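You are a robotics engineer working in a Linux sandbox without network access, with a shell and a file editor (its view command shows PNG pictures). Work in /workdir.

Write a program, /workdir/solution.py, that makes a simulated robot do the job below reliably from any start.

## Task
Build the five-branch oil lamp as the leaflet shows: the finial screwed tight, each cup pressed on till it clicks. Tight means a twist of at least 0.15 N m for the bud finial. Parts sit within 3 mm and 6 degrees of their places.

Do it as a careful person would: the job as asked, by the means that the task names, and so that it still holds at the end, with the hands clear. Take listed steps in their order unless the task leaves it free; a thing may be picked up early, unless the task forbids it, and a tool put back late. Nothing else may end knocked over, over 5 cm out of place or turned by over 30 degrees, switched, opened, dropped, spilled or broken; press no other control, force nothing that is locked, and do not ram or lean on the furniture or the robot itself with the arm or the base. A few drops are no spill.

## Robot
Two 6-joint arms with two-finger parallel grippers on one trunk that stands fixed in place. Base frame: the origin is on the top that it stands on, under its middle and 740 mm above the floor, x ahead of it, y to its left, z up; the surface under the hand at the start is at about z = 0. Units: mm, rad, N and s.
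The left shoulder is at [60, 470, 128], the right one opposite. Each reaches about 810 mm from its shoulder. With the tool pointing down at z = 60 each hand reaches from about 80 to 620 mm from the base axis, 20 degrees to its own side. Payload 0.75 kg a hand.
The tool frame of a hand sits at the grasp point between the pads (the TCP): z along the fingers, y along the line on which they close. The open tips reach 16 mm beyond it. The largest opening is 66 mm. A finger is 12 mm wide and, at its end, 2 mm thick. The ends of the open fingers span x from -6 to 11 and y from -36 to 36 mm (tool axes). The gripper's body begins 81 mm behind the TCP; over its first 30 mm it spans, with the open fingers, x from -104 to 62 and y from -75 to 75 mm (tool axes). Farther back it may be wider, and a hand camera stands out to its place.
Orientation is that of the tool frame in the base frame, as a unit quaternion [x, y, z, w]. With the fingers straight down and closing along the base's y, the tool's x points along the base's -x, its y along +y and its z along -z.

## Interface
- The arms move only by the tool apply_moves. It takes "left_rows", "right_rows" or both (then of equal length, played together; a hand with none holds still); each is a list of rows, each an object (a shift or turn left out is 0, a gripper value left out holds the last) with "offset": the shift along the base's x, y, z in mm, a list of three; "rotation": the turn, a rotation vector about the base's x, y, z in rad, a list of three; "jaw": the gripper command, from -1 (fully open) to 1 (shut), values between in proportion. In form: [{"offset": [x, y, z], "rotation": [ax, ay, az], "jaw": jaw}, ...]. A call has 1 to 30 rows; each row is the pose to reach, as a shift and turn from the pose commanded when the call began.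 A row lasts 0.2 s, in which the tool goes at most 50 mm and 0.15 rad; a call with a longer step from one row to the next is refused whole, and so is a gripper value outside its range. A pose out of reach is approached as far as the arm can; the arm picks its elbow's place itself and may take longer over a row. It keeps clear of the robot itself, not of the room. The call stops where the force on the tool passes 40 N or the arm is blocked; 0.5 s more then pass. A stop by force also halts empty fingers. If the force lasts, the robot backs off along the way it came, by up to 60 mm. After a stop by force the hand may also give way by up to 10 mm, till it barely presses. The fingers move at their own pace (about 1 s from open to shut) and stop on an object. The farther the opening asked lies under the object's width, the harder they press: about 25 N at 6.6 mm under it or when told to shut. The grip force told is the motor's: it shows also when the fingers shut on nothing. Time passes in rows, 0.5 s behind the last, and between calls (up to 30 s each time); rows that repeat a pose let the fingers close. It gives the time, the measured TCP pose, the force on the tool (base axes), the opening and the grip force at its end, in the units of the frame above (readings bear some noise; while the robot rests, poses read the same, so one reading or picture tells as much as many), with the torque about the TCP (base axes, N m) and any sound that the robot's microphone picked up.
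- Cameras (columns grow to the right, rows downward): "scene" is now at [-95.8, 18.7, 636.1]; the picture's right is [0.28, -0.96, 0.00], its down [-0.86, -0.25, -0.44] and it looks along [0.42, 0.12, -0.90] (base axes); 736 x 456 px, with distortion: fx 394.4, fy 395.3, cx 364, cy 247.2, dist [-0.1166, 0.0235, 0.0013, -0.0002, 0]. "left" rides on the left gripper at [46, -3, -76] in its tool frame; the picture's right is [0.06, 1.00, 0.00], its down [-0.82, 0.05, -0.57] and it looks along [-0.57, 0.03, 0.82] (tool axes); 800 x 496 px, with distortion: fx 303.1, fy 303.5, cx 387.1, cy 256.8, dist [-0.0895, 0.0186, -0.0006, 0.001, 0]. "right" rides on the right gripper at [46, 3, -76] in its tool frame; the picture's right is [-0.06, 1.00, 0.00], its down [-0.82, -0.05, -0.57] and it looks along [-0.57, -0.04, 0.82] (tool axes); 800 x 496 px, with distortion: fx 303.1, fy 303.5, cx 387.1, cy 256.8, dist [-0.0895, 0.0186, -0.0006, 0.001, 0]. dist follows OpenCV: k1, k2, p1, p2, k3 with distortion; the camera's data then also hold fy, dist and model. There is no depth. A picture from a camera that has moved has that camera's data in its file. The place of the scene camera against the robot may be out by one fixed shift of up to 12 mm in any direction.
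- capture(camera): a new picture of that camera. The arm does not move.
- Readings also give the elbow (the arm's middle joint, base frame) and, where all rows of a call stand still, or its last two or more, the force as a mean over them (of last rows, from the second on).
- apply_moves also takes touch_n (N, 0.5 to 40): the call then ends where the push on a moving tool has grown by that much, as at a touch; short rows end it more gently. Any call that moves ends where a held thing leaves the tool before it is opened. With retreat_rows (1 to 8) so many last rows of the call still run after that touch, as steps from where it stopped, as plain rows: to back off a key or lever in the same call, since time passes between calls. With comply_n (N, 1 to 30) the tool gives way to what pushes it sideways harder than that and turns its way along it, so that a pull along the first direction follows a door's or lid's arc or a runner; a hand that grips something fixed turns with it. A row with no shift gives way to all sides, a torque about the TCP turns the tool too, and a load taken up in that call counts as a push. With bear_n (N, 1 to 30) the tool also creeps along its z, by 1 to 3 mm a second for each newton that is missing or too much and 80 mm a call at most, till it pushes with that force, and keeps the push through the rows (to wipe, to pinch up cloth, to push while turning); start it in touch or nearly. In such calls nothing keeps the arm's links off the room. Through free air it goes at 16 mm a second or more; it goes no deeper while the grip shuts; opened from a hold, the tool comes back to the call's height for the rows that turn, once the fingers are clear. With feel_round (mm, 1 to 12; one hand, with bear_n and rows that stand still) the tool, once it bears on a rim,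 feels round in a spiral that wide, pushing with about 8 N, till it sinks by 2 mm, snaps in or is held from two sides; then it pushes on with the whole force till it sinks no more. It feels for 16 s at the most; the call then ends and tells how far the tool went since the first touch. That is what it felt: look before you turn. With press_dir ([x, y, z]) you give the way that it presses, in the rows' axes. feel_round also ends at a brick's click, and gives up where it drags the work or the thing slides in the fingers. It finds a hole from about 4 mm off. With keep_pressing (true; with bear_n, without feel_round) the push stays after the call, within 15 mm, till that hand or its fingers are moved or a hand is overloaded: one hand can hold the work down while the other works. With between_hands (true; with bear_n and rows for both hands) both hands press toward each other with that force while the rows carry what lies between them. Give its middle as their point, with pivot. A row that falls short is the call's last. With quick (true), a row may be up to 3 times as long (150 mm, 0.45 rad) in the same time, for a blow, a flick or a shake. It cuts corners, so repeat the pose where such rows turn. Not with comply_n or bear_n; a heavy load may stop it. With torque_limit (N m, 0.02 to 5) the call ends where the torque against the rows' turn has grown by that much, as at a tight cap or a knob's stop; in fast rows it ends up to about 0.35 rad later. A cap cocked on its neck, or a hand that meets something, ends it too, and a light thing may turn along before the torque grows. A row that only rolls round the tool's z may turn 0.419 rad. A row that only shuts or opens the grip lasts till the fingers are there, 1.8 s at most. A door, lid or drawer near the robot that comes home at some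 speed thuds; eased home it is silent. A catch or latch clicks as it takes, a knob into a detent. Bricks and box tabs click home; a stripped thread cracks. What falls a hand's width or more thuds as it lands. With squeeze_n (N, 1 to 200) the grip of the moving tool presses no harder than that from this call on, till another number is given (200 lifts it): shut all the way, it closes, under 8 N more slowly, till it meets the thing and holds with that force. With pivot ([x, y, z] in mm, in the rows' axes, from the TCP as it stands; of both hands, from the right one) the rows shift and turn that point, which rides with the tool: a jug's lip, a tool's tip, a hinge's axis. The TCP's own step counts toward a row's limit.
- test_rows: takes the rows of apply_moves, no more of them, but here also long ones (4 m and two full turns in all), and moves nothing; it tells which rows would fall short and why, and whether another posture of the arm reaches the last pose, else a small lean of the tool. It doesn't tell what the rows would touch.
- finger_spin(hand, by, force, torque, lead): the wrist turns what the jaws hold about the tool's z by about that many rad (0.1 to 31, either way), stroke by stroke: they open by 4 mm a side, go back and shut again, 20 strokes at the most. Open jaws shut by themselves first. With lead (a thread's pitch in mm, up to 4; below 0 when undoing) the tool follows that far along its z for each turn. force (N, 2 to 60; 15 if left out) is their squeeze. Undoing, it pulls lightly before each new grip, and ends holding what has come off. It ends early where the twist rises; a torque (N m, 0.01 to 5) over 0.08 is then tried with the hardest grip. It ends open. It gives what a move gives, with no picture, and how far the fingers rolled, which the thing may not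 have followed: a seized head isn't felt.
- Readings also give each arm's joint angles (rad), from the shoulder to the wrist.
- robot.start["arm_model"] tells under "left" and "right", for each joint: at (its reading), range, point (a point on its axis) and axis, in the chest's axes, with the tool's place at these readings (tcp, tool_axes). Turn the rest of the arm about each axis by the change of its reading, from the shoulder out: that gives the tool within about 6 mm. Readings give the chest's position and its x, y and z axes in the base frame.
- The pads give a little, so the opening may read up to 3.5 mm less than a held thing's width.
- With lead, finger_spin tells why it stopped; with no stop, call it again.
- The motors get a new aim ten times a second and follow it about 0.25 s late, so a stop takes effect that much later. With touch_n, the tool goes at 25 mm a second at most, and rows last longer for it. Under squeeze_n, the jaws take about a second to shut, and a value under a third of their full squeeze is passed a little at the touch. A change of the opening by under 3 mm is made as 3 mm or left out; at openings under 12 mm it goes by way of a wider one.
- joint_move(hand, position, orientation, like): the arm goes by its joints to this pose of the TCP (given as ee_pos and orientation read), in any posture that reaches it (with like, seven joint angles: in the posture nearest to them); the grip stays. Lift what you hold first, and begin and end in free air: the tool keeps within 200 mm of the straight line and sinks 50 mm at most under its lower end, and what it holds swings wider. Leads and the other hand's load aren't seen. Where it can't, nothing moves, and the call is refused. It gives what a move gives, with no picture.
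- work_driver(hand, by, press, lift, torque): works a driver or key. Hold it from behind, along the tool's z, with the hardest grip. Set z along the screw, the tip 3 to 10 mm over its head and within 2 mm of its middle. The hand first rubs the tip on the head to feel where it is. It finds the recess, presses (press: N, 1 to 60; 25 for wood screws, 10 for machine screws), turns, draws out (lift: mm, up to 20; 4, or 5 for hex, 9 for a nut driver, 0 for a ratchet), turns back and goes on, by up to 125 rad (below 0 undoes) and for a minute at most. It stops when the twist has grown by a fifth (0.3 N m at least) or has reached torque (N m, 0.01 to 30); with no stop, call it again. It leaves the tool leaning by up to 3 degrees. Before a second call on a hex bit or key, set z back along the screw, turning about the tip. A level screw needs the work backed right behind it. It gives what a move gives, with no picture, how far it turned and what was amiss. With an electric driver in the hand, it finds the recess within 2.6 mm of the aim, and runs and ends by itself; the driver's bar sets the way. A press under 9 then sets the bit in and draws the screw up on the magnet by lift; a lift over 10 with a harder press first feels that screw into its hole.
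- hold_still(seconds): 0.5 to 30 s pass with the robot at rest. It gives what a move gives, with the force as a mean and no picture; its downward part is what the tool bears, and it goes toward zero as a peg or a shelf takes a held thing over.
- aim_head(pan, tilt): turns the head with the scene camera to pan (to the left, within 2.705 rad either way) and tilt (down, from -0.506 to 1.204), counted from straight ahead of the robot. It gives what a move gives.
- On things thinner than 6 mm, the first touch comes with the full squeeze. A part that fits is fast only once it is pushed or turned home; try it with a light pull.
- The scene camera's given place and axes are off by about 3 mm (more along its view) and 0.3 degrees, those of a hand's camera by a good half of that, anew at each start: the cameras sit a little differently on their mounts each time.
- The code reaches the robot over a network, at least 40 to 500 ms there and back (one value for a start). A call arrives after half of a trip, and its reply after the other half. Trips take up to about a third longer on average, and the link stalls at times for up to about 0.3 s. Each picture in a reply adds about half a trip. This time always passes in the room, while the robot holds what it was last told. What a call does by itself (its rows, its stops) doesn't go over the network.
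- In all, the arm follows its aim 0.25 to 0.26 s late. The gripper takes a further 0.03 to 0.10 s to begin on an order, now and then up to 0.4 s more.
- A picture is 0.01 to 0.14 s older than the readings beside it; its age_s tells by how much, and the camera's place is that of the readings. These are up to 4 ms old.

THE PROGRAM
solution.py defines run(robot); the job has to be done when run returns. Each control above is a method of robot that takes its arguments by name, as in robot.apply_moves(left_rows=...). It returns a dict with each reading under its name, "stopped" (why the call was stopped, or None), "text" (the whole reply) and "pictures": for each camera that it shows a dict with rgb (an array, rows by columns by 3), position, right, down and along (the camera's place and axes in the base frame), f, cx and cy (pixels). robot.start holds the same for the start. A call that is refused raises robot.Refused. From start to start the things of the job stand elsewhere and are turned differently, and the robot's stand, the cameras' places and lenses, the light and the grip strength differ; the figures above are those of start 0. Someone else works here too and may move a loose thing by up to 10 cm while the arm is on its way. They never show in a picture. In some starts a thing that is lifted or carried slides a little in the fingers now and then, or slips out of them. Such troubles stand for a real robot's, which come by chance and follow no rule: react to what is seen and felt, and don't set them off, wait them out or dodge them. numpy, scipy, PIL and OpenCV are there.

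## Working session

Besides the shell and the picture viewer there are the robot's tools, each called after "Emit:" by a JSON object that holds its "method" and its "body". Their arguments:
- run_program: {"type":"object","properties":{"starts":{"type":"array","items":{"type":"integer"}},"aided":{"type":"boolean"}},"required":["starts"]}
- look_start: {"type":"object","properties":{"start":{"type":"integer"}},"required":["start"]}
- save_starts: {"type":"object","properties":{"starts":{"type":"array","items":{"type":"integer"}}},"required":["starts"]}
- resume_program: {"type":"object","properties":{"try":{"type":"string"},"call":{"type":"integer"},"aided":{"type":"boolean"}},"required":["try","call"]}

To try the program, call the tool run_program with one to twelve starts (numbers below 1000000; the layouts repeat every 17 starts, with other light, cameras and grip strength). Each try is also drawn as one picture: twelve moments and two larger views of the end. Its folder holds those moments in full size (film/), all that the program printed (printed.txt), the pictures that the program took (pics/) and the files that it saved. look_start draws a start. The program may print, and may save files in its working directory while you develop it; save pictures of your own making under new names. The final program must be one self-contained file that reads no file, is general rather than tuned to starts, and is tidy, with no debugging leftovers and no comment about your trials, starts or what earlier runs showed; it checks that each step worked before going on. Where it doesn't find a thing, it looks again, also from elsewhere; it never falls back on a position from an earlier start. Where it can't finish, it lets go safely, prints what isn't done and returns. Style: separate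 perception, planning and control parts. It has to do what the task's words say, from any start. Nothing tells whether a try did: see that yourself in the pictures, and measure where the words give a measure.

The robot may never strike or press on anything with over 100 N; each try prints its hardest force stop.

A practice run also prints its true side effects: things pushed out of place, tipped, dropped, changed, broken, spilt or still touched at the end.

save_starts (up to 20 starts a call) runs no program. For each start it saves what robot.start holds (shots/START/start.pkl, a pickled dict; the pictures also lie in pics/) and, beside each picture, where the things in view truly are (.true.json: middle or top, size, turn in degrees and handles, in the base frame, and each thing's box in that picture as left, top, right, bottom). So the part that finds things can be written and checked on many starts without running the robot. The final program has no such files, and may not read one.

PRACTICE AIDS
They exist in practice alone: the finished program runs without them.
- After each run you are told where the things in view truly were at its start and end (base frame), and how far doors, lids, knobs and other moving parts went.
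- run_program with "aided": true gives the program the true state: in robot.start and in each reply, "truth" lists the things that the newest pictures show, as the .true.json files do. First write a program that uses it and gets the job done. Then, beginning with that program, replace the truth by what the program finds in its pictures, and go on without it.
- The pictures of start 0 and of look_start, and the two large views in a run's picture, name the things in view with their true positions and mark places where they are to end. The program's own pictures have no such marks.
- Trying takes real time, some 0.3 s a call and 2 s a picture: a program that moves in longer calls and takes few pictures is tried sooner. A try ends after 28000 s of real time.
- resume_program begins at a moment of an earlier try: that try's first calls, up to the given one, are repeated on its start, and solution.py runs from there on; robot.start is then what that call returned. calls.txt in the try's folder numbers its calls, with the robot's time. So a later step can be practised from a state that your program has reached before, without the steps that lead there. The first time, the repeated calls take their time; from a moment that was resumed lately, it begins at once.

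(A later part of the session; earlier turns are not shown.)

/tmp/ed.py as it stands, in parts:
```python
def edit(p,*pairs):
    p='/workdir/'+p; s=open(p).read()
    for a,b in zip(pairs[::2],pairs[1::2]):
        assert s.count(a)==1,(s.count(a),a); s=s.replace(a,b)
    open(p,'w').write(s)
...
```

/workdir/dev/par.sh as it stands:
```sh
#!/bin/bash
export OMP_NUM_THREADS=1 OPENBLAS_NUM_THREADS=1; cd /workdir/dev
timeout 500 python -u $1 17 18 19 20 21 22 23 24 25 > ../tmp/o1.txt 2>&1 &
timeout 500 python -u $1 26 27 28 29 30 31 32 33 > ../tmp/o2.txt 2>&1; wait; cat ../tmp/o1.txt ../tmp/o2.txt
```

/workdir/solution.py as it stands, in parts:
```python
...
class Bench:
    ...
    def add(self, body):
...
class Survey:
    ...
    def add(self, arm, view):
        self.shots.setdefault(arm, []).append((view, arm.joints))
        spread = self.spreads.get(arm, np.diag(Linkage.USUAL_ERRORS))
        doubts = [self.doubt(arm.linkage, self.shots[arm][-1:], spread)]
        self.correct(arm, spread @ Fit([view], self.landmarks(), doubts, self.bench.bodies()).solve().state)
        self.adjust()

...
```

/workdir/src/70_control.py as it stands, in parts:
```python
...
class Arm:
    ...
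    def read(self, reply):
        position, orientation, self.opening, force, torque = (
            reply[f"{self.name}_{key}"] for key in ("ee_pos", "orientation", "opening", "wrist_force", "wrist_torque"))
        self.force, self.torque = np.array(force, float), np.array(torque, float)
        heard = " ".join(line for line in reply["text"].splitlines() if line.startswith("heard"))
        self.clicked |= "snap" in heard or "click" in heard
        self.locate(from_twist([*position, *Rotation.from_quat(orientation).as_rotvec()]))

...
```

View /workdir/runs/044_start53/film/11_1920s.png

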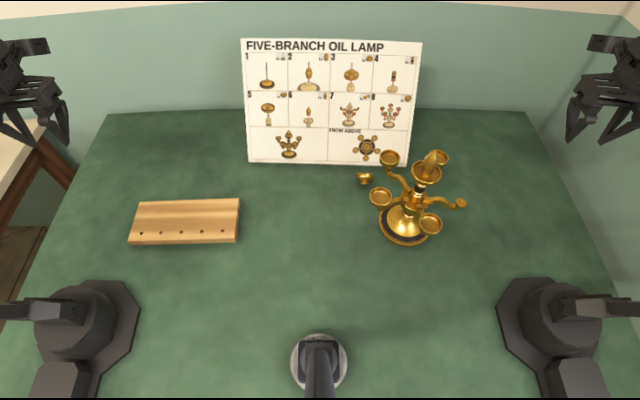

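```bash
cd /workdir; cat src/60_grips.py src/80_porter.py; sed -n 55,70p src/70_control.py
```

```text
# ======================================================================================
# Planning, part 1: the ways to hold each part
# ======================================================================================

APPROACH = 70.0  # how far before a part the open hand stops to look at it


class Grip:
    """The tool's pose in a part's frame, and the price of using it to carry and to mount the part."""

    def __init__(self, pose, width, price=0.0, mounting=np.inf, play=22.0, approach=APPROACH):
        self.pose, self.width, self.price, self.mounting = pose, width, price, mounting
        self.opening, self.approach = min(width + play, OPEN), approach

    def suits(self, shape):
        """Whether the fingers, open and shut, stay out of the rest of the part."""
        return all(Body(finger, self.pose @ shift(y=side * opening / 2)).distance(shape.points).min() > -0.8
                   for side, finger in FINGERS.items() for opening in (self.width, self.opening))


def pinch(place, pitch):
    """The tool over a place, closing along its y, with the fingers leaning toward its x."""
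    return place @ turn(y=np.pi - pitch) @ shift(*-PAD)


def round_grips(shape, height, width, flattest=-1.0, spins=(0.0,), price=0.0, fall=0.0):
    """From above, where those from upright to the flattest can mount the part; and from all round, if it has toppled.

    Fall is the price of a steep hand, which can't lead the part far down the rod.
    """
    above = [Grip(pinch(shift(z=height) @ turn(z=spin), pitch), width, price + 0.3 * abs(pitch - 0.3),
                  abs(pitch - 0.45) + fall * ramp(pitch, 0.75, 0) if 0 <= pitch <= flattest else np.inf)
             for pitch in (-0.75, -0.5, -0.25, 0, 0.15, 0.3, 0.45, 0.6, 0.75, 0.9) for spin in spins]
    around = [Grip(pinch(shift(z=min(height, shape.high[2] - 10)) @ turn(z=spins[0]), pitch), width, price + 2)
              for pitch in np.linspace(1.1, 5.2, 27)]
    return above + [grip for grip in around if grip.suits(shape)]


def branch_grips():
    """By the flat sides, from above or below; by the dish, to turn it upright; by the edges, while on a side."""
    grips = []
    for facing, flip in ((1, np.eye(4)), (-1, turn(z=np.pi))):
        for x, z in ((16, 10.8), (22, 14.5), (28, 16), (34, 15)):
            for outward in (-0.9, -0.7, -0.5, -0.25, 0, 0.2, 0.4, 0.5, 0.6, 0.7):
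                gap = x + 70 * outward - 50  # between the hand and the bowl
                mounting = 0.03 * (x - 16) + 0.3 * ramp(gap, 10, 4) if gap > 4 and outward >= 0.4 else np.inf
                grips.append(Grip(pinch(shift(x, 0, z) @ flip, -facing * outward), 10, 0.01 * abs(x - 28),
                                  mounting, play=18))
        for pitch in (2.3, 2.8, 3.4, 3.9):
            grips.append(Grip(pinch(shift(42, 0, 9) @ flip, pitch), 10, 1.0, play=11))
        for pitch in np.linspace(-0.9, 0.9, 13):
            grips.append(Grip(pinch(shift(PIN_X, 0, 26) @ turn(z=np.pi / 2) @ flip, pitch), 22, 2.0, play=16))
        for x, z, slope, width in ((0, -1.5, 0, 23), (14, 9.5, -0.66, 10), (28, 16.2, 0, 10), (41, 10.8, 0.58, 10)):
            for side in (-1, 1):
                flank = shift(x, 0, z) @ turn(y=slope) @ turn(x=side * np.pi / 2) @ shift(z=3) @ flip
                grips += [Grip(pinch(flank, pitch), width, 1 + abs(pitch) + 0.04 * abs(x - 33), play=11)
                          for pitch in (-0.4, 0, 0.4)]
    return [grip for grip in grips if grip.suits(BRANCH)]


ON_FINIAL = shift(z=29) @ turn(z=np.pi / 8) @ turn(y=np.pi)
GRIPS = {
    FOOT: [Grip(pinch(shift(z=height), pitch), width, price + abs(pitch - 0.9))  # by the rod, or else by the neck
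           for height, width, price in ((54, 6, 0), (38, 36, 3)) for pitch in (-0.85, 0.9, 1.0, 1.1, 1.18)],
    BULB: round_grips(BULB, 22, 36, 0.9, fall=2.5),
    HUB: round_grips(HUB, 26, 24, 0.9, evenly(6, HUB.period)) + round_grips(HUB, 7, 62, price=3),
    BANDED: round_grips(BANDED, 36, 23, 0.9),
    BOWL: round_grips(BOWL, 16, 56, 0.9),
    FINIAL: round_grips(FINIAL, 22, 24, spins=[np.pi / 8]) + [Grip(ON_FINIAL, 24, mounting=0)],
    BRANCH: branch_grips(),
    CUP: round_grips(CUP, 19, 42, 0.75)}
FASTENING = {
    FINIAL: [Grip(ON_FINIAL, 24, play=16, approach=16)],
    CUP: [Grip(pinch(shift(z=17), pitch) @ shift(z=-6), 0, 2 * abs(pitch), play=0)
          for pitch in (-0.2, 0, 0.15, 0.3, 0.45)]}


def spins(shape):
    """The turns about its axis that leave a shape as it is."""
    return np.array([turn(z=angle) for angle in evenly(round(2 * np.pi / shape.period) if shape.period else 24)])
# ======================================================================================
# Control, part 3: carrying parts
# ======================================================================================


class Porter(Scout):
    def close_in(self, move):
        """Brings the hand to a part, looking at the part on the way."""
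        arm, part, grip = move.arm, move.part, move.grip
        self.bench.respin(part, move.spin)
        self.make_way(arm)
        self.travel(arm, arm.linkage.joints(part.world @ grip.pose @ shift(z=-grip.approach)), grip.opening)
        views, self.bench.witnesses = [], []
        for way in (0.3 * grip.approach, 0):
            views.append(arm.look())
            if not self.bench.locate(part, views):
                self.bench.lose(part, views[-1])
                raise Setback(f"the {part.shape.name} is not where it was")
            if not self.planner.room(arm, [part]).allows(part.world @ grip.pose, grip.opening, margin=-2):
                raise Setback(f"the {part.shape.name} lies so that the hand has no room")
            arm.glide(shift(z=1) @ part.world @ grip.pose @ shift(z=-way), 4 + way / 2)
        arm.trim(part.world @ grip.pose)
        arm.check_arrival(arm.linkage.joints(part.world @ grip.pose), 6)

    def grasp(self, move):
        move.arm.grip(0)
        if abs(move.arm.opening - move.grip.width + 1) > 3.5:
            move.arm.grip(move.grip.opening)
            raise Setback(f"the fingers did not get hold of the {move.part.shape.name}")

    def pick(self, move):
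        arm, part, grip = move.arm, move.part, move.grip
        self.close_in(move)
        self.grasp(move)
        pads = shift(*PAD)  # they square the part up, but for what lies in their own plane
        left = to_twist(inverse(arm.pose @ pads) @ part.world @ grip.pose @ pads) * [1, 0, 1, 0, 1, 0]
        part.attach(arm.hand, arm.pose @ pads @ from_twist(left) @ inverse(grip.pose @ pads))
        self.bench.loose.remove(part)
        arm.held = part
        arm.glide(shift(z=50) @ arm.pose, 10)
        self.check_hold(arm)

    def check_hold(self, arm, view=None):
        if not self.bench.locate_held(arm.held, view or arm.look()):
            raise Setback(f"the {arm.held.shape.name} does not show in the hand as it should")

    def carry(self, arm, station):
        """Brings what the arm holds into the free air at a station."""
        self.travel(arm, arm.linkage.joints(shift(*station.lead) @ station.pose @ inverse(arm.held.pose)))

    def sink(self, arm, tip, mouth, depth, sideways=0.7, force=7.0, stirs=0):
        """Lowers the tip of what is held in small steps to so far under the mouth; False if it meets something.

        Where it catches at the mouth, it is stirred up to so many times.
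        """
        for _ in range(30):
            point = apply(arm.held.world, tip)
            miss, height = (mouth - point)[:2], (point - mouth)[2]
            if height < -depth:
                return True
            if height > 2:
                arm.retare()
            if stirs and height < 2 and arm.pressure > force / 2:
                stirs -= 1
                arm.nudge(np.zeros(3), point, stir=1.5)
            elif arm.pressure > force:
                return False
            else:
                steering = height > -1.5
                aligned = not steering or norm(miss) < sideways + 0.4 * max(height, 0)
                arm.nudge([*(0.7 * miss * steering), -np.clip(abs(height) / 2, 1.2, 3) if aligned else -0.3], point)
        return False

    def release(self, arm, opening, way=APPROACH):
        """Opens the fingers; what they held must have been given its new place."""
        arm.held = None
        arm.grip(opening)
        self.withdraw(arm, way)

    def set_down(self, arm, station, opening):
        part, middle = arm.held, apply(station.pose, arm.held.shape.middle)
        self.carry(arm, station)
        if self.bench.locate_held(part, arm.look()):
            arm.glide(shift(z=6) @ station.pose @ inverse(part.pose), 8)
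        self.sink(arm, part.shape.middle, middle, 0.3, sideways=4, force=5)
        part.attach(None, shift(*(part.middle - middle)[:2]) @ station.pose)
        self.bench.loose.append(part)
        self.release(arm, opening)
        view = arm.look()
        if not self.bench.locate(part, [view]):
            self.bench.lose(part, view)

    def put_away(self, arm):
        station = self.planner.place_for_load(arm)
        if station is None:
            raise Setback(f"there is no place to set the {arm.held.shape.name} down")
        self.set_down(arm, station, min(arm.opening + 20, OPEN))

    def shove(self, move):
        arm, part = move.arm, move.part
        self.close_in(move)
        self.bench.loose.remove(part)
        arm.glide(shift(*(move.station.pose - part.world)[:2, 3]) @ arm.pose, 5)
        self.withdraw(arm)
        self.bench.lose(part, arm.look())

    def slide_foot(self, move):
        arm, foot = move.arm, move.part
        self.close_in(move)
        self.grasp(move)
        step = (move.station.pose - foot.world)[:2, 3]
        goal, sunk = shift(*step) @ arm.pose, 0.0
        for _ in range(int(norm(step) / 2) + 2):
            before, left = arm.pose, (goal - arm.pose)[:2, 3]
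            if left @ unit(step) < 2:
                break
            depth = np.clip(1 + 1.5 * (arm.pose - goal)[2, 3], 0, 6)  # the fingers tend to ride up the neck
            arm.push([*(unit(left) * min(norm(left), 8)), sunk - depth])
            foot.pose, sunk = shift(*(arm.pose - before)[:2, 3]) @ foot.pose, depth
        arm.glide(arm.pose)
        self.release(arm, move.grip.opening)
        if not self.bench.locate(foot, [arm.look()]):
            raise Setback("the foot did not come along")

    def retreat(self):
        """After a setback, brings each hand into free air: up with what it carries, else open and back."""
        for arm in self.arms:
            if arm.held and not arm.in_free_air:
                arm.grip(0)
                x, y, z = (arm.held.world - self.bench.foot.world)[:3, 3]
                way = max(25, (ROD_TOP + 25 - z) * (np.hypot(x, y) < 8))
                way = self.planner.room(arm).free_way(arm.pose, UP, way, arm.opening, margin=-2)
                arm.glide(shift(z=way) @ arm.pose, 8)
            elif not arm.in_free_air:
                if arm.shut:
                    arm.grip(min(arm.opening + 16, OPEN))
                self.withdraw(arm)
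            arm.in_free_air = True
    def pressure(self):
        return self.lift - self.tare

    def load_bodies(self):
        return [Body(self.held.shape, self.held.world)] if self.held else []

    def sag(self, joints):
        shoulder, elbow = self.linkage.levers(joints)
        return 1e-5 * np.array([0, 1000 - (7.6 + 0.55 * self.load) * shoulder, -(2.4 + 0.25 * self.load) * elbow, 0, 0, 0])

    def friction(self, joints):
        """The lag that each joint can be trusted to bear without moving."""
        return 0.00085 * np.array([2.3, 2.5 + 0.04 * self.linkage.levers(joints)[0], 7, 1.5, 3.8, 1.5])

    def excess(self):
        """The part of the lag that friction does not account for."""
```

```bash
cd /workdir/dev; python - <<'E'
from ed import *
edit('src/70_control.py','''        return 1e-5 * np.array([0, 1000 - (7.6 + 0.55 * self.load) * shoulder, -(2.4 + 0.25 * self.load) * elbow, 0, 0, 0])
''','''        shoulder, elbow = (7.6 + 0.55 * self.load) * shoulder, (2.4 + 0.25 * self.load) * elbow
        return 1e-5 * np.array([0, 1000 - shoulder, -elbow, 0, 0, 0])
''')
E
cd ..; python build.py final; python - <<'E'
import ast,re,collections
s=open('/workdir/solution.py').read(); t=ast.parse(s)
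names=set()
for n in ast.walk(t):
    if isinstance(n,(ast.FunctionDef,ast.ClassDef)): names.add(n.name)
    elif isinstance(n,ast.Name) and isinstance(n.ctx,ast.Store): names.add(n.id)
    elif isinstance(n,ast.Attribute) and isinstance(n.ctx,ast.Store): names.add(n.attr)
    elif isinstance(n,ast.alias): names.add(n.asname or n.name)
    elif isinstance(n,ast.arg): names.add(n.arg)
print([n for n in names if len(re.findall(r'\b%s\b'%n,s))<2])
E
grep -n "bearing" solution.py; cd dev; ./par.sh t_plan.py | tail -60
```

```text
2587 lines
['run']
180:    def bearing(self, point):
183:    def posture(self, bearing, distance, height, pitch=0.0, sway=0.0, roll=0.0):
185:        return self.joints(from_twist([*self.shoulder[:2], height, 0, 0, bearing]) @ shift(x=distance)
0 [290. -33.] Bl Hl Dr Or f~l fr+r0.0 Erl C~r Erl S~r28 Erl Sl28 Sl28 Sl28 Sr28 S~l28 Sr28!0.5,0.9 Cr+r0.0 Cr+r0.0 Cr+r0.2 Cr+r0.5 C~r Cl+l0.3  t31
1 [322. 187.] slide[-60. 120.] Bl Hl Dl Ol f~r fl+l0.0 Ell S~l28 Ell Sl28 Sl34 S~r28 Sl28 S~l28 Sl28 S~l28 Sl28 Cl+l0.0 Cl+l0.0 Cr+l0.2 C~r Cl+l0.0 C~r Cl+l0.0  t35
2 [ 308. -207.] slide[-60. -40.] Br Hr Dr Or fr+r0.0 Err S~r28 Err Sr22 Sl28 S~l16 Sr28 S~l66 Sr28 S~l28 Sr28 Cr+r0.0 Cr+r0.0 Cr+r0.0 Cr+r0.0 Cr+r0.0  t44
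3 [221. 153.] slide[80.  0.] Br Hl Dr Or f~r fl+l0.0 Elr S~l16 Elr Sr28 Sl22 Sl28 S~l28 Sl28 S~l28 Sl28 Cr+r0.5 Cr+r0.5 Cr+l0.2 C~r Cl+l0.0 C~r Cl+l0.0  t49
4 [ 282. -101.] C~r slide[-80. -40.] Bl Hl Dr Or fr+r0.0 Erl S~l28 Erl Sl28 S~l66 Sl28 S~l28 Sr34 S~l66 Sr28 S~l28 Sr28 Cr+r0.0 Cr+r0.0 Cr+r0.0 Cr+r0.0 Cr+r0.2  t39
5 [267. -94.] slide[-60. -20.] Br Hl Dr Or fr+r0.0 Erl S~r28 Erl Sr28 S~r28 Sr28 Sl28 S~l28 Sr28 S~l28 Sr28 Cr+r0.0 Cr+r0.0 Cr+r0.0 Cr+r0.0 Cr+r0.2  t30
6 [200. -16.] Bl Hl Dr Or fr+r0.0 Erl S~r22 Erl Sl28 Sr28 S~l28 Sl22 Sr28 S~l66 Sl22!0.3,0.9 Cr+r0.0 Cr+r0.0 Cr+r0.0 Cr!0.9,0.5+r0.3 Cr+r0.3  t23
7 [ 170. -135.] Bl Hr Dr Or fr+r0.0 Erl Sr28 Sl28!0.8,0.9 S~l28 Sr28 S~l28 Sr28 S~l28 Sr28 Cr+r0.0 Cr+r0.0 Cl+l0.3 Cr+r0.0 Cr+r0.0  t32
8 [222.  68.] Bl Hl Dr Or f~l fl+l0.0 Elr S~r28 Elr Sl28 Sl28 S~l28 Sl22 Sl28 S~r28 Sr28 Cl+l0.0 Cr+r0.2 Cr+r0.2 Cr+r0.5 C~r Cl+l0.0  t33
9 [ 193. -145.] Bl Hr Dr Or fr+r0.0 Erl Sr28 S~l66 Sl34 S~l28 Sr28 S~l0 S~l28 Sr28!0.3,0.9 S~l66 Sr28!0.3,1.0 Cr+r0.0 Cr+r0.0 Cr+r0.0 Cr+r0.0 Cr+r0.0  t25
10 [289. 183.] slide[-40.  60.] Bl Hl Dl Ol f~r fl+l0.0 Ell S~l28 Ell Sl28 S~l66 Sl28 Sl28 S~l28 Sl28 Sl28 Cl+l0.0 Cl+l0.0 Cl+l0.0 Cr+l0.2 C~r Cl+l0.0  t29
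11 [ 280. -101.] slide[-80.   0.] Bl Hr Dr Or fr+r0.0 Erl Sl28 Sl16 S~l28 Sr28 S~l28 Sr28 S~l28 Sr22 Cl+l0.3 Cr+r0.0 Cr+r0.0 Cr+r0.0 Cr+r0.0  t30
12 [263. 112.] slide[-60.  20.] Br Hl Dl Ol fl+l0.0 Elr Sl28 S~l28 Sl28 S~l28 Sl28 Sl22 S~l28 Sr28 Cr+r0.5 Cr+r0.3 Cr+r0.5 Cr!1.3,0.8+l0.2 C~r Cl+l0.0  t27
13 [304. 101.] Bl Hl Dl Ol f~r fl+l0.0 Elr S~l28 Elr Sl28 S~l28 S~l0 Sl22 S~l28 Sl28 Sl28 S~r66 Sr16 Cr+r0.5 Cr+r0.3 Cl+l0.0 Cr+r0.5 C~r Cl+l0.0  t55
14 [ 294. -130.] S~r28 slide[-160.  -40.] Br Hr Dr Or fr+r0.0 Erl Sl34!0.7,0.6 S~l28 Sr28 Sl28 S~l28 Sr28 S~l28 Sr22 Cr+r0.0 Cr+r0.0 Cr+r0.0 Cr+r0.0 Cr+r0.0  t40
15 [246. -29.] slide[-40. -20.] Br Hl Dr Or fr+r0.0 Erl Sl34 S~l28 Sl28 S~l66 Sr34 S~l28 Sl16!0.7,0.6 S~l28 Sr28 Cr+r0.0 Cr+r0.0 Cr+r0.2 Cr+r0.3 Cr!0.9,0.9+r0.3  t47
16 [255.  70.] slide[-60.  80.] Bl Hl Dl Or f~l fl+l0.0 Elr S~l66 Elr S~l28 Elr Sl28 Sl34 S~l41 S~l66 Sl22 S~l41 S~l66 Sl28 S~l28 Sr22 Cr+r0.3 Cr+r0.2 Cr+r0.5 Cr!0.6,0.8+l0.2 C~r Cl+l0.0  t37
```

Emit:
{"method": "run_program", "body": {"starts": [102,103,104,105,106,107,108,109,110,111,112,113], "aided": false}}

```text
start 102: the program ran to its end; ended at 2483 s after 1433 calls; force stops 1, the hardest at 40 N; side effects: none; picture: runs/046_start102/film.png
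truly, at the start (base frame, mm): lamp foot middle [287.0, -30.0, 100.0], turned -93.0 degrees; bulb stem middle [203.0, 330.0, 22.0], turned -90.0 degrees; five-hole hub middle [394.0, 115.0, 16.0], turned -73.0 degrees; banded stem middle [106.0, -297.0, 26.0], turned -85.0 degrees; top bowl middle [342.0, -176.0, 11.0], turned -34.0 degrees; scroll branch middle [257.0, 140.0, 14.0], turned -173.0 degrees; scroll branch middle [404.0, 241.0, 14.0], turned -80.0 degrees; scroll branch middle [162.0, -110.0, 14.0], turned -97.0 degrees; scroll branch middle [249.0, 521.0, 14.0], turned -104.0 degrees; scroll branch middle [158.0, 133.0, 14.0], turned 159.0 degrees; bud finial middle [307.0, 70.0, 26.0], turned -68.0 degrees; wick cup middle [410.0, -33.0, 13.0], turned 110.0 degrees; wick cup middle [477.0, -286.0, 13.0], turned 50.0 degrees; wick cup middle [483.0, -374.0, 13.0], turned -47.0 degrees; wick cup middle [259.0, -301.0, 13.0], turned 100.0 degrees; wick cup middle [222.0, -173.0, 13.0], turned 32.0 degrees
truly, at the end (base frame, mm): lamp foot middle [289.0, -32.0, 100.0], turned -94.0 degrees; bulb stem middle [289.0, -33.0, 62.0], turned 0.0 degrees; five-hole hub middle [289.0, -33.0, 99.0], turned -25.0 degrees; banded stem middle [289.0, -33.0, 141.0], turned 37.0 degrees; top bowl middle [289.0, -32.0, 178.0], turned 28.0 degrees; scroll branch middle [262.0, 18.0, 107.0], turned 119.0 degrees; scroll branch middle [232.0, -43.0, 107.0], turned -169.0 degrees; scroll branch middle [282.0, -90.0, 107.0], turned -97.0 degrees; scroll branch middle [342.0, -58.0, 107.0], turned -25.0 degrees; scroll branch middle [329.0, 10.0, 107.0], turned 47.0 degrees; bud finial middle [289.0, -32.0, 215.0], turned 59.0 degrees; wick cup middle [278.0, -121.0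, 136.0], turned -171.0 degrees; wick cup middle [247.0, 46.0, 136.0], turned 109.0 degrees; wick cup middle [351.0, 32.0, 136.0], turned 43.0 degrees; wick cup middle [370.0, -71.0, 136.0], turned -107.0 degrees; wick cup middle [202.0, -49.0, 136.0], turned 88.0 degrees
Setback: stopped in row 4 (right hand): the force on the tool passed its limit at 40 N (the readings are from after the stop); the commanded pose is now the measured one
Setback: the bud finial does not go on
The lamp is built.

start 103: the program ran to its end; ended at 2089 s after 1210 calls; force stops 0; side effects: none; picture: runs/046_start103/film.png
truly, at the start (base frame, mm): lamp foot middle [381.0, 67.0, 100.0], turned 107.0 degrees; bulb stem middle [238.0, 132.0, 22.0], turned 162.0 degrees; five-hole hub middle [467.0, 223.0, 16.0], turned -94.0 degrees; banded stem middle [536.0, 2.0, 26.0], turned -10.0 degrees; top bowl middle [97.0, 13.0, 11.0], turned 170.0 degrees; scroll branch middle [501.0, 561.0, 14.0], turned 21.0 degrees; scroll branch middle [198.0, 348.0, 14.0], turned -1.0 degrees; scroll branch middle [339.0, 640.0, 14.0], turned 27.0 degrees; scroll branch middle [364.0, 282.0, 14.0], turned -169.0 degrees; scroll branch middle [134.0, 145.0, 14.0], turned -88.0 degrees; bud finial middle [416.0, -149.0, 26.0], turned 75.0 degrees; wick cup middle [190.0, -231.0, 13.0], turned 37.0 degrees; wick cup middle [307.0, -280.0, 13.0], turned 29.0 degrees; wick cup middle [533.0, -200.0, 13.0], turned 89.0 degrees; wick cup middle [213.0, -58.0, 13.0], turned -29.0 degrees; wick cup middle [201.0, 47.0, 13.0], turned 86.0 degrees
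truly, at the end (base frame, mm): lamp foot middle [319.0, 188.0, 100.0], turned 105.0 degrees; five-hole hub middle [319.0, 189.0, 99.0], turned -82.0 degrees; banded stem middle [318.0, 188.0, 141.0], turned -27.0 degrees; top bowl middle [319.0, 189.0, 178.0], turned -104.0 degrees; scroll branch middle [266.0, 163.0, 107.0], turned -154.0 degrees; scroll branch middle [327.0, 131.0, 107.0], turned -82.0 degrees; scroll branch middle [278.0, 230.0, 107.0], turned 134.0 degrees; scroll branch middle [346.0, 240.0, 107.0], turned 62.0 degrees; scroll branch middle [376.0, 179.0, 107.0], turned -10.0 degrees; bud finial middle [319.0, 188.0, 215.0], turned -144.0 degrees; wick cup middle [331.0, 100.0, 136.0], turned -92.0 degrees; wick cup middle [256.0, 253.0, 136.0], turned 31.0 degrees; wick cup middle [407.0, 173.0, 136.0], turned 81.0 degrees; wick cup middle [238.0, 149.0, 136.0], turned -4.0 degrees; wick cup middle [360.0, 267.0, 136.0], turned 134.0 degrees; branch board middle [360.0, 455.0, 10.0], turned -90.0 degrees
Setback: the scroll branch slipped out of the fingers
The lamp is built.

start 104: the program ran to its end; ended at 2087 s after 1175 calls; force stops 0; side effects: none; picture: runs/046_start104/film.png
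truly, at the start (base frame, mm): lamp foot middle [370.0, -168.0, 100.0], turned 97.0 degrees; bulb stem middle [138.0, 8.0, 22.0], turned -50.0 degrees; five-hole hub middle [421.0, -17.0, 16.0], turned -85.0 degrees; banded stem middle [211.0, -273.0, 26.0], turned -158.0 degrees; top bowl middle [431.0, -329.0, 11.0], turned -152.0 degrees; scroll branch middle [111.0, 115.0, 14.0], turned -129.0 degrees; scroll branch middle [152.0, 360.0, 14.0], turned -146.0 degrees; scroll branch middle [373.0, 119.0, 14.0], turned 51.0 degrees; scroll branch middle [329.0, -7.0, 14.0], turned -92.0 degrees; scroll branch middle [271.0, 427.0, 27.0], turned -25.0 degrees; bud finial middle [247.0, -14.0, 26.0], turned 106.0 degrees; wick cup middle [271.0, 68.0, 13.0], turned -104.0 degrees; wick cup middle [109.0, -152.0, 13.0], turned -131.0 degrees; wick cup middle [264.0, -387.0, 13.0], turned -127.0 degrees; wick cup middle [229.0, -151.0, 13.0], turned 22.0 degrees; wick cup middle [283.0, -303.0, 13.0], turned 73.0 degrees
truly, at the end (base frame, mm): lamp foot middle [310.0, -207.0, 100.0], turned 97.0 degrees; bulb stem middle [311.0, -207.0, 62.0], turned 176.0 degrees; five-hole hub middle [310.0, -207.0, 99.0], turned -100.0 degrees; banded stem middle [310.0, -207.0, 141.0], turned -56.0 degrees; top bowl middle [310.0, -206.0, 178.0], turned -168.0 degrees; scroll branch middle [352.0, -167.0, 107.0], turned 44.0 degrees; scroll branch middle [300.0, -265.0, 107.0], turned -100.0 degrees; scroll branch middle [362.0, -235.0, 107.0], turned -28.0 degrees; scroll branch middle [285.0, -155.0, 107.0], turned 116.0 degrees; scroll branch middle [253.0, -215.0, 107.0], turned -172.0 degrees; bud finial middle [310.0, -207.0, 215.0], turned -179.0 degrees; wick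 cup middle [221.0, -219.0, 136.0], turned -172.0 degrees; wick cup middle [295.0, -295.0, 136.0], turned -172.0 degrees; wick cup middle [272.0, -127.0, 136.0], turned 94.0 degrees; wick cup middle [389.0, -250.0, 136.0], turned 139.0 degrees; wick cup middle [375.0, -146.0, 136.0], turned 99.0 degrees
Setback: the scroll branch has slid too far in the fingers
Setback: the wick cup is not where it was
The lamp is built.

start 105: the program ran to its end; ended at 1798 s after 1119 calls; force stops 0; side effects: none; picture: runs/046_start105/film.png
truly, at the start (base frame, mm): lamp foot middle [140.0, 153.0, 100.0], turned 51.0 degrees; bulb stem middle [323.0, -250.0, 22.0], turned -78.0 degrees; five-hole hub middle [460.0, -39.0, 16.0], turned -71.0 degrees; banded stem middle [468.0, -331.0, 26.0], turned -176.0 degrees; top bowl middle [460.0, -178.0, 11.0], turned 164.0 degrees; scroll branch middle [579.0, 185.0, 14.0], turned -24.0 degrees; scroll branch middle [476.0, 152.0, 14.0], turned 80.0 degrees; scroll branch middle [244.0, -9.0, 14.0], turned -52.0 degrees; scroll branch middle [359.0, 78.0, 14.0], turned 157.0 degrees; scroll branch middle [516.0, 378.0, 14.0], turned -21.0 degrees; bud finial middle [386.0, -184.0, 26.0], turned -125.0 degrees; wick cup middle [338.0, -49.0, 13.0], turned 134.0 degrees; wick cup middle [127.0, -1.0, 13.0], turned -153.0 degrees; wick cup middle [401.0, -256.0, 13.0], turned 6.0 degrees; wick cup middle [333.0, -126.0, 13.0], turned -80.0 degrees; wick cup middle [340.0, -395.0, 13.0], turned -68.0 degrees
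truly, at the end (base frame, mm): lamp foot middle [219.0, 155.0, 100.0], turned 54.0 degrees; bulb stem middle [218.0, 155.0, 62.0], turned -155.0 degrees; five-hole hub middle [218.0, 155.0, 99.0], turned -123.0 degrees; banded stem middle [218.0, 154.0, 141.0], turned 139.0 degrees; top bowl middle [218.0, 154.0, 178.0], turned 131.0 degrees; scroll branch middle [215.0, 213.0, 107.0], turned 93.0 degrees; scroll branch middle [187.0, 106.0, 107.0], turned -123.0 degrees; scroll branch middle [255.0, 110.0, 107.0], turned -51.0 degrees; scroll branch middle [162.0, 170.0, 107.0], turned 165.0 degrees; bud finial middle [219.0, 155.0, 215.0], turned 17.0 degrees; wick cup middle [275.0, 86.0, 136.0], turned 111.0 degrees; wick cup middle [170.0, 80.0, 136.0], turned 175.0 degrees; wick cup middle [302.0, 187.0, 136.0], turned 60.0 degrees; wick cup middle [132.0, 178.0, 136.0], turned -157.0 degrees; wick cup middle [214.0, 244.0, 136.0], turned -105.0 degrees; branch board middle [360.0, 255.0, 10.0], turned -90.0 degrees
The lamp is built.

start 106: the program ran to its end; ended at 1697 s after 1121 calls; force stops 0; side effects: none; picture: runs/046_start106/film.png
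truly, at the start (base frame, mm): lamp foot middle [361.0, -62.0, 100.0], turned -95.0 degrees; bulb stem middle [112.0, -123.0, 22.0], turned 110.0 degrees; five-hole hub middle [486.0, 103.0, 16.0], turned -79.0 degrees; banded stem middle [310.0, -231.0, 26.0], turned -178.0 degrees; top bowl middle [489.0, -229.0, 11.0], turned 4.0 degrees; scroll branch middle [186.0, 412.0, 14.0], turned -101.0 degrees; scroll branch middle [176.0, 226.0, 14.0], turned 157.0 degrees; scroll branch middle [402.0, 240.0, 8.0], turned 117.0 degrees; scroll branch middle [465.0, 251.0, 14.0], turned -132.0 degrees; scroll branch middle [224.0, 22.0, 14.0], turned -88.0 degrees; bud finial middle [374.0, -212.0, 26.0], turned 43.0 degrees; wick cup middle [386.0, -374.0, 13.0], turned -101.0 degrees; wick cup middle [415.0, -459.0, 13.0], turned 131.0 degrees; wick cup middle [163.0, -262.0, 13.0], turned -41.0 degrees; wick cup middle [504.0, -20.0, 13.0], turned -161.0 degrees; wick cup middle [225.0, -122.0, 13.0], turned 35.0 degrees
truly, at the end (base frame, mm): lamp foot middle [280.0, -102.0, 100.0], turned -103.0 degrees; bulb stem middle [280.0, -102.0, 62.0], turned 175.0 degrees; five-hole hub middle [280.0, -102.0, 99.0], turned -153.0 degrees; banded stem middle [280.0, -101.0, 141.0], turned -127.0 degrees; top bowl middle [280.0, -101.0, 178.0], turned 36.0 degrees; scroll branch middle [228.0, -128.0, 107.0], turned -153.0 degrees; scroll branch middle [238.0, -61.0, 107.0], turned 135.0 degrees; scroll branch middle [306.0, -50.0, 107.0], turned 63.0 degrees; scroll branch middle [337.0, -111.0, 107.0], turned -9.0 degrees; scroll branch middle [289.0, -159.0, 107.0], turned -81.0 degrees; bud finial middle [280.0, -102.0, 215.0], turned 173.0 degrees; wick cup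 middle [216.0, -39.0, 136.0], turned 63.0 degrees; wick cup middle [320.0, -21.0, 136.0], turned 166.0 degrees; wick cup middle [294.0, -190.0, 136.0], turned 44.0 degrees; wick cup middle [200.0, -143.0, 136.0], turned -145.0 degrees; wick cup middle [368.0, -116.0, 136.0], turned 116.0 degrees
The lamp is built.

start 107: the program ran to its end; ended at 1641 s after 1088 calls; force stops 0; side effects: none; picture: runs/046_start107/film.png
truly, at the start (base frame, mm): lamp foot middle [322.0, -73.0, 100.0], turned -76.0 degrees; bulb stem middle [456.0, -164.0, 22.0], turned 178.0 degrees; five-hole hub middle [472.0, 101.0, 16.0], turned -108.0 degrees; banded stem middle [169.0, -155.0, 26.0], turned 40.0 degrees; top bowl middle [269.0, -218.0, 11.0], turned 158.0 degrees; scroll branch middle [500.0, 235.0, 14.0], turned 23.0 degrees; scroll branch middle [181.0, -6.0, 14.0], turned 148.0 degrees; scroll branch middle [122.0, 206.0, 14.0], turned 176.0 degrees; scroll branch middle [519.0, 324.0, 14.0], turned 108.0 degrees; scroll branch middle [343.0, 70.0, 14.0], turned -49.0 degrees; bud finial middle [364.0, -407.0, 26.0], turned -53.0 degrees; wick cup middle [433.0, -368.0, 13.0], turned -38.0 degrees; wick cup middle [480.0, -446.0, 13.0], turned 115.0 degrees; wick cup middle [465.0, -261.0, 13.0], turned 142.0 degrees; wick cup middle [352.0, -262.0, 13.0], turned 55.0 degrees; wick cup middle [464.0, -50.0, 13.0], turned 68.0 degrees
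truly, at the end (base frame, mm): lamp foot middle [263.0, -93.0, 100.0], turned -73.0 degrees; bulb stem middle [263.0, -93.0, 62.0], turned 106.0 degrees; five-hole hub middle [263.0, -92.0, 99.0], turned -74.0 degrees; banded stem middle [263.0, -93.0, 141.0], turned 83.0 degrees; top bowl middle [263.0, -93.0, 178.0], turned 42.0 degrees; scroll branch middle [279.0, -148.0, 107.0], turned -74.0 degrees; scroll branch middle [217.0, -57.0, 107.0], turned 142.0 degrees; scroll branch middle [283.0, -38.0, 107.0], turned 70.0 degrees; scroll branch middle [321.0, -95.0, 107.0], turned -2.0 degrees; scroll branch middle [215.0, -125.0, 107.0], turned -146.0 degrees; bud finial middle [263.0, -93.0, 215.0], turned 59.0 degrees; wick cup middle [352.0, -96.0, 136.0], turned 86.0 degrees; wick cup middle [294.0, -8.0, 136.0], turned 159.0 degrees; wick cup middle [193.0, -37.0, 136.0], turned 148.0 degrees; wick cup middle [287.0, -179.0, 136.0], turned 28.0 degrees; wick cup middle [189.0, -142.0, 136.0], turned 83.0 degrees
Setback: the wick cup slipped out of the fingers
The lamp is built.

start 108: the program ran to its end; ended at 1843 s after 1077 calls; force stops 0; side effects: none; picture: runs/046_start108/film.png
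truly, at the start (base frame, mm): lamp foot middle [200.0, -12.0, 100.0], turned 55.0 degrees; bulb stem middle [503.0, 254.0, 22.0], turned 129.0 degrees; five-hole hub middle [491.0, 103.0, 16.0], turned -92.0 degrees; banded stem middle [317.0, -132.0, 26.0], turned -136.0 degrees; top bowl middle [353.0, -202.0, 11.0], turned 13.0 degrees; scroll branch middle [374.0, 145.0, 14.0], turned -28.0 degrees; scroll branch middle [164.0, 133.0, 14.0], turned 141.0 degrees; scroll branch middle [280.0, 355.0, 8.0], turned -176.0 degrees; scroll branch middle [343.0, 8.0, 14.0], turned -124.0 degrees; scroll branch middle [209.0, 234.0, 14.0], turned -129.0 degrees; bud finial middle [186.0, -161.0, 26.0], turned 12.0 degrees; wick cup middle [395.0, -87.0, 13.0], turned 165.0 degrees; wick cup middle [389.0, -320.0, 13.0], turned -147.0 degrees; wick cup middle [448.0, -14.0, 13.0], turned 81.0 degrees; wick cup middle [229.0, -322.0, 13.0], turned 139.0 degrees; wick cup middle [470.0, -365.0, 13.0], turned -177.0 degrees
truly, at the end (base frame, mm): lamp foot middle [200.0, -12.0, 100.0], turned 53.0 degrees; bulb stem middle [200.0, -12.0, 62.0], turned 159.0 degrees; five-hole hub middle [200.0, -12.0, 99.0], turned -109.0 degrees; banded stem middle [200.0, -12.0, 141.0], turned -82.0 degrees; top bowl middle [200.0, -12.0, 178.0], turned 179.0 degrees; scroll branch middle [181.0, -67.0, 107.0], turned -109.0 degrees; scroll branch middle [183.0, 43.0, 107.0], turned 107.0 degrees; scroll branch middle [142.0, -11.0, 107.0], turned 179.0 degrees; scroll branch middle [247.0, -47.0, 107.0], turned -37.0 degrees; scroll branch middle [248.0, 21.0, 107.0], turned 35.0 degrees; bud finial middle [200.0, -12.0, 215.0], turned 160.0 degrees; wick cup middle [171.0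, -97.0, 136.0], turned -169.0 degrees; wick cup middle [273.0, 39.0, 136.0], turned 81.0 degrees; wick cup middle [272.0, -66.0, 136.0], turned 87.0 degrees; wick cup middle [111.0, -11.0, 136.0], turned -42.0 degrees; wick cup middle [174.0, 73.0, 136.0], turned -53.0 degrees
Setback: the top bowl slipped out of the fingers
Setback: the scroll branch slipped out of the fingers
The lamp is built.

start 109: the program ran to its end; ended at 1822 s after 1005 calls; force stops 0; side effects: none; picture: runs/046_start109/film.png
truly, at the start (base frame, mm): lamp foot middle [167.0, -135.0, 100.0], turned -12.0 degrees; bulb stem middle [196.0, 264.0, 22.0], turned -23.0 degrees; five-hole hub middle [390.0, 40.0, 16.0], turned -106.0 degrees; banded stem middle [471.0, -198.0, 26.0], turned -25.0 degrees; top bowl middle [321.0, -246.0, 11.0], turned 30.0 degrees; scroll branch middle [323.0, 525.0, 14.0], turned -111.0 degrees; scroll branch middle [303.0, 221.0, 27.0], turned 7.0 degrees; scroll branch middle [525.0, 318.0, 14.0], turned -165.0 degrees; scroll branch middle [479.0, 178.0, 14.0], turned 102.0 degrees; scroll branch middle [467.0, -48.0, 14.0], turned -172.0 degrees; bud finial middle [293.0, -316.0, 26.0], turned -178.0 degrees; wick cup middle [243.0, 30.0, 13.0], turned -131.0 degrees; wick cup middle [366.0, -380.0, 13.0], turned 3.0 degrees; wick cup middle [298.0, -139.0, 13.0], turned 83.0 degrees; wick cup middle [194.0, -387.0, 13.0], turned 58.0 degrees; wick cup middle [191.0, -264.0, 13.0], turned -91.0 degrees
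truly, at the end (base frame, mm): lamp foot middle [167.0, -135.0, 100.0], turned -14.0 degrees; bulb stem middle [167.0, -135.0, 62.0], turned 179.0 degrees; five-hole hub middle [167.0, -135.0, 99.0], turned -68.0 degrees; banded stem middle [167.0, -135.0, 141.0], turned 17.0 degrees; top bowl middle [167.0, -135.0, 178.0], turned 118.0 degrees; scroll branch middle [226.0, -131.0, 107.0], turned 4.0 degrees; scroll branch middle [118.0, -104.0, 107.0], turned 148.0 degrees; scroll branch middle [190.0, -189.0, 107.0], turned -68.0 degrees; scroll branch middle [123.0, -173.0, 107.0], turned -140.0 degrees; scroll branch middle [181.0, -79.0, 107.0], turned 76.0 degrees; bud finial middle [167.0, -135.0, 215.0], turned -27.0 degrees; wick cup middle [257.0, -129.0, 136.0], turned 171.0 degrees; wick cup middle [202.0, -218.0, 136.0], turned 38.0 degrees; wick cup middle [189.0, -48.0, 136.0], turned -125.0 degrees; wick cup middle [99.0, -193.0, 136.0], turned 130.0 degrees; wick cup middle [92.0, -88.0, 136.0], turned -166.0 degrees
The lamp is built.

start 110: the program ran to its end; ended at 2241 s after 1126 calls; force stops 0; side effects: none; picture: runs/046_start110/film.png
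truly, at the start (base frame, mm): lamp foot middle [220.0, 68.0, 100.0], turned -107.0 degrees; bulb stem middle [154.0, 292.0, 22.0], turned -125.0 degrees; five-hole hub middle [489.0, 81.0, 16.0], turned -96.0 degrees; banded stem middle [155.0, -218.0, 26.0], turned 86.0 degrees; top bowl middle [493.0, -345.0, 11.0], turned 160.0 degrees; scroll branch middle [291.0, 491.0, 14.0], turned 50.0 degrees; scroll branch middle [271.0, 274.0, 16.0], turned -5.0 degrees; scroll branch middle [475.0, 194.0, 14.0], turned -94.0 degrees; scroll branch middle [340.0, -10.0, 14.0], turned 76.0 degrees; scroll branch middle [372.0, 159.0, 27.0], turned 106.0 degrees; bud finial middle [270.0, -66.0, 26.0], turned 48.0 degrees; wick cup middle [335.0, -133.0, 13.0], turned 135.0 degrees; wick cup middle [214.0, -145.0, 13.0], turned -100.0 degrees; wick cup middle [279.0, -244.0, 13.0], turned -13.0 degrees; wick cup middle [255.0, -327.0, 13.0], turned -35.0 degrees; wick cup middle [383.0, -260.0, 13.0], turned 113.0 degrees
truly, at the end (base frame, mm): lamp foot middle [223.0, 70.0, 100.0], turned -120.0 degrees; five-hole hub middle [222.0, 69.0, 99.0], turned -158.0 degrees; banded stem middle [223.0, 69.0, 141.0], turned -61.0 degrees; top bowl middle [223.0, 69.0, 178.0], turned -45.0 degrees; scroll branch middle [227.0, 11.0, 107.0], turned -86.0 degrees; scroll branch middle [253.0, 119.0, 107.0], turned 58.0 degrees; scroll branch middle [279.0, 56.0, 107.0], turned -13.0 degrees; scroll branch middle [184.0, 113.0, 107.0], turned 131.0 degrees; scroll branch middle [169.0, 47.0, 107.0], turned -158.0 degrees; bud finial middle [223.0, 70.0, 215.0], turned 142.0 degrees; wick cup middle [140.0, 35.0, 136.0], turned 144.0 degrees; wick cup middle [269.0, 145.0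, 136.0], turned -70.0 degrees; wick cup middle [229.0, -20.0, 136.0], turned 126.0 degrees; wick cup middle [164.0, 137.0, 136.0], turned -159.0 degrees; wick cup middle [310.0, 50.0, 136.0], turned -65.0 degrees; branch board middle [362.0, 291.0, 10.0], turned -92.0 degrees
Setback: the top bowl is not where it was
The lamp is built.

start 111: the program ran to its end; ended at 1734 s after 1098 calls; force stops 0; side effects: none; picture: runs/046_start111/film.png
truly, at the start (base frame, mm): lamp foot middle [192.0, -145.0, 100.0], turned 110.0 degrees; bulb stem middle [411.0, 71.0, 22.0], turned -51.0 degrees; five-hole hub middle [429.0, -77.0, 16.0], turned -120.0 degrees; banded stem middle [218.0, -358.0, 26.0], turned 8.0 degrees; top bowl middle [424.0, -304.0, 11.0], turned -123.0 degrees; scroll branch middle [249.0, 283.0, 8.0], turned -105.0 degrees; scroll branch middle [80.0, 109.0, 14.0], turned -36.0 degrees; scroll branch middle [492.0, 213.0, 14.0], turned -114.0 degrees; scroll branch middle [103.0, 2.0, 14.0], turned 79.0 degrees; scroll branch middle [311.0, -154.0, 14.0], turned 69.0 degrees; bud finial middle [432.0, -157.0, 26.0], turned 58.0 degrees; wick cup middle [512.0, -412.0, 13.0], turned 25.0 degrees; wick cup middle [86.0, -307.0, 13.0], turned 84.0 degrees; wick cup middle [406.0, -219.0, 13.0], turned -115.0 degrees; wick cup middle [331.0, -404.0, 13.0], turned 64.0 degrees; wick cup middle [268.0, -549.0, 13.0], turned -173.0 degrees
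truly, at the end (base frame, mm): lamp foot middle [191.0, -144.0, 100.0], turned 107.0 degrees; bulb stem middle [191.0, -144.0, 62.0], turned -9.0 degrees; five-hole hub middle [191.0, -144.0, 99.0], turned -83.0 degrees; banded stem middle [191.0, -144.0, 141.0], turned -83.0 degrees; top bowl middle [190.0, -144.0, 178.0], turned -34.0 degrees; scroll branch middle [152.0, -102.0, 107.0], turned 133.0 degrees; scroll branch middle [139.0, -169.0, 107.0], turned -155.0 degrees; scroll branch middle [198.0, -202.0, 107.0], turned -83.0 degrees; scroll branch middle [248.0, -156.0, 107.0], turned -11.0 degrees; scroll branch middle [220.0, -94.0, 107.0], turned 61.0 degrees; bud finial middle [191.0, -144.0, 215.0], turned -162.0 degrees; wick cup middle [202.0, -233.0, 136.0], turned 135.0 degrees; wick cup middle [279.0, -162.0, 136.0], turned -151.0 degrees; wick cup middle [130.0, -79.0, 136.0], turned -164.0 degrees; wick cup middle [235.0, -66.0, 136.0], turned 64.0 degrees; wick cup middle [110.0, -182.0, 136.0], turned 152.0 degrees
The lamp is built.

start 112: the program ran to its end; ended at 2156 s after 1256 calls; force stops 0; side effects: none; picture: runs/046_start112/film.png
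truly, at the start (base frame, mm): lamp foot middle [324.0, 122.0, 100.0], turned 118.0 degrees; bulb stem middle [130.0, 236.0, 22.0], turned -41.0 degrees; five-hole hub middle [486.0, 223.0, 16.0], turned -87.0 degrees; banded stem middle [187.0, 245.0, 26.0], turned -98.0 degrees; top bowl middle [487.0, -32.0, 11.0], turned -141.0 degrees; scroll branch middle [162.0, 585.0, 14.0], turned 176.0 degrees; scroll branch middle [346.0, 279.0, 14.0], turned 157.0 degrees; scroll branch middle [505.0, 561.0, 14.0], turned -67.0 degrees; scroll branch middle [179.0, 378.0, 14.0], turned -132.0 degrees; scroll branch middle [484.0, 327.0, 14.0], turned -90.0 degrees; bud finial middle [333.0, -48.0, 26.0], turned -109.0 degrees; wick cup middle [193.0, 0.0, 13.0], turned -121.0 degrees; wick cup middle [370.0, -139.0, 13.0], turned 14.0 degrees; wick cup middle [143.0, -97.0, 13.0], turned 156.0 degrees; wick cup middle [487.0, 85.0, 13.0], turned 116.0 degrees; wick cup middle [443.0, -131.0, 13.0], turned 25.0 degrees
truly, at the end (base frame, mm): lamp foot middle [284.0, 183.0, 100.0], turned 109.0 degrees; bulb stem middle [283.0, 182.0, 62.0], turned -106.0 degrees; five-hole hub middle [284.0, 183.0, 99.0], turned -126.0 degrees; banded stem middle [284.0, 183.0, 141.0], turned 155.0 degrees; top bowl middle [284.0, 183.0, 178.0], turned -131.0 degrees; scroll branch middle [283.0, 241.0, 107.0], turned 90.0 degrees; scroll branch middle [249.0, 136.0, 107.0], turned -126.0 degrees; scroll branch middle [318.0, 136.0, 107.0], turned -54.0 degrees; scroll branch middle [339.0, 201.0, 107.0], turned 18.0 degrees; scroll branch middle [228.0, 201.0, 107.0], turned 162.0 degrees; bud finial middle [284.0, 183.0, 215.0], turned 37.0 degrees; wick cup middle [231.0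, 111.0, 136.0], turned -67.0 degrees; wick cup middle [337.0, 111.0, 136.0], turned -86.0 degrees; wick cup middle [198.0, 210.0, 136.0], turned -136.0 degrees; wick cup middle [368.0, 211.0, 136.0], turned 77.0 degrees; wick cup middle [284.0, 273.0, 136.0], turned 91.0 degrees
Setback: the scroll branch slipped out of the fingers
Setback: the scroll branch has slid too far in the fingers
Setback: the scroll branch has slid too far in the fingers
The lamp is built.

start 113: the program ran to its end; ended at 1727 s after 1104 calls; force stops 0; side effects: none; picture: runs/046_start113/film.png
truly, at the start (base frame, mm): lamp foot middle [363.0, -98.0, 100.0], turned -89.0 degrees; bulb stem middle [207.0, -163.0, 22.0], turned 105.0 degrees; five-hole hub middle [483.0, 33.0, 16.0], turned -93.0 degrees; banded stem middle [480.0, -50.0, 26.0], turned -28.0 degrees; top bowl middle [337.0, -380.0, 11.0], turned 115.0 degrees; scroll branch middle [241.0, 270.0, 14.0], turned -40.0 degrees; scroll branch middle [157.0, 125.0, 14.0], turned -14.0 degrees; scroll branch middle [166.0, 35.0, 14.0], turned 40.0 degrees; scroll branch middle [260.0, 376.0, 14.0], turned -49.0 degrees; scroll branch middle [449.0, 395.0, 14.0], turned -55.0 degrees; bud finial middle [306.0, -2.0, 26.0], turned -123.0 degrees; wick cup middle [374.0, 18.0, 13.0], turned 3.0 degrees; wick cup middle [297.0, -269.0, 13.0], turned 152.0 degrees; wick cup middle [442.0, -205.0, 13.0], turned -170.0 degrees; wick cup middle [377.0, -524.0, 13.0], turned 96.0 degrees; wick cup middle [483.0, -276.0, 13.0], turned 146.0 degrees
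truly, at the end (base frame, mm): lamp foot middle [235.0, -81.0, 100.0], turned -84.0 degrees; bulb stem middle [235.0, -81.0, 62.0], turned 34.0 degrees; five-hole hub middle [235.0, -81.0, 99.0], turned -76.0 degrees; banded stem middle [236.0, -81.0, 141.0], turned 10.0 degrees; top bowl middle [235.0, -81.0, 178.0], turned 38.0 degrees; scroll branch middle [293.0, -86.0, 107.0], turned -5.0 degrees; scroll branch middle [257.0, -28.0, 107.0], turned 68.0 degrees; scroll branch middle [191.0, -43.0, 107.0], turned 140.0 degrees; scroll branch middle [186.0, -112.0, 107.0], turned -148.0 degrees; scroll branch middle [249.0, -138.0, 107.0], turned -76.0 degrees; bud finial middle [235.0, -81.0, 215.0], turned -23.0 degrees; wick cup middle [269.0, 1.0, 136.0], turned 13.0 degrees; wick cup middle [159.0, -128.0, 136.0], turned 49.0 degrees; wick cup middle [256.0, -168.0, 136.0], turned -173.0 degrees; wick cup middle [167.0, -23.0, 136.0], turned 7.0 degrees; wick cup middle [324.0, -88.0, 136.0], turned -159.0 degrees
Setback: the lamp is not where it was
Setback: the bulb stem slipped out of the fingers
The lamp is built.
```

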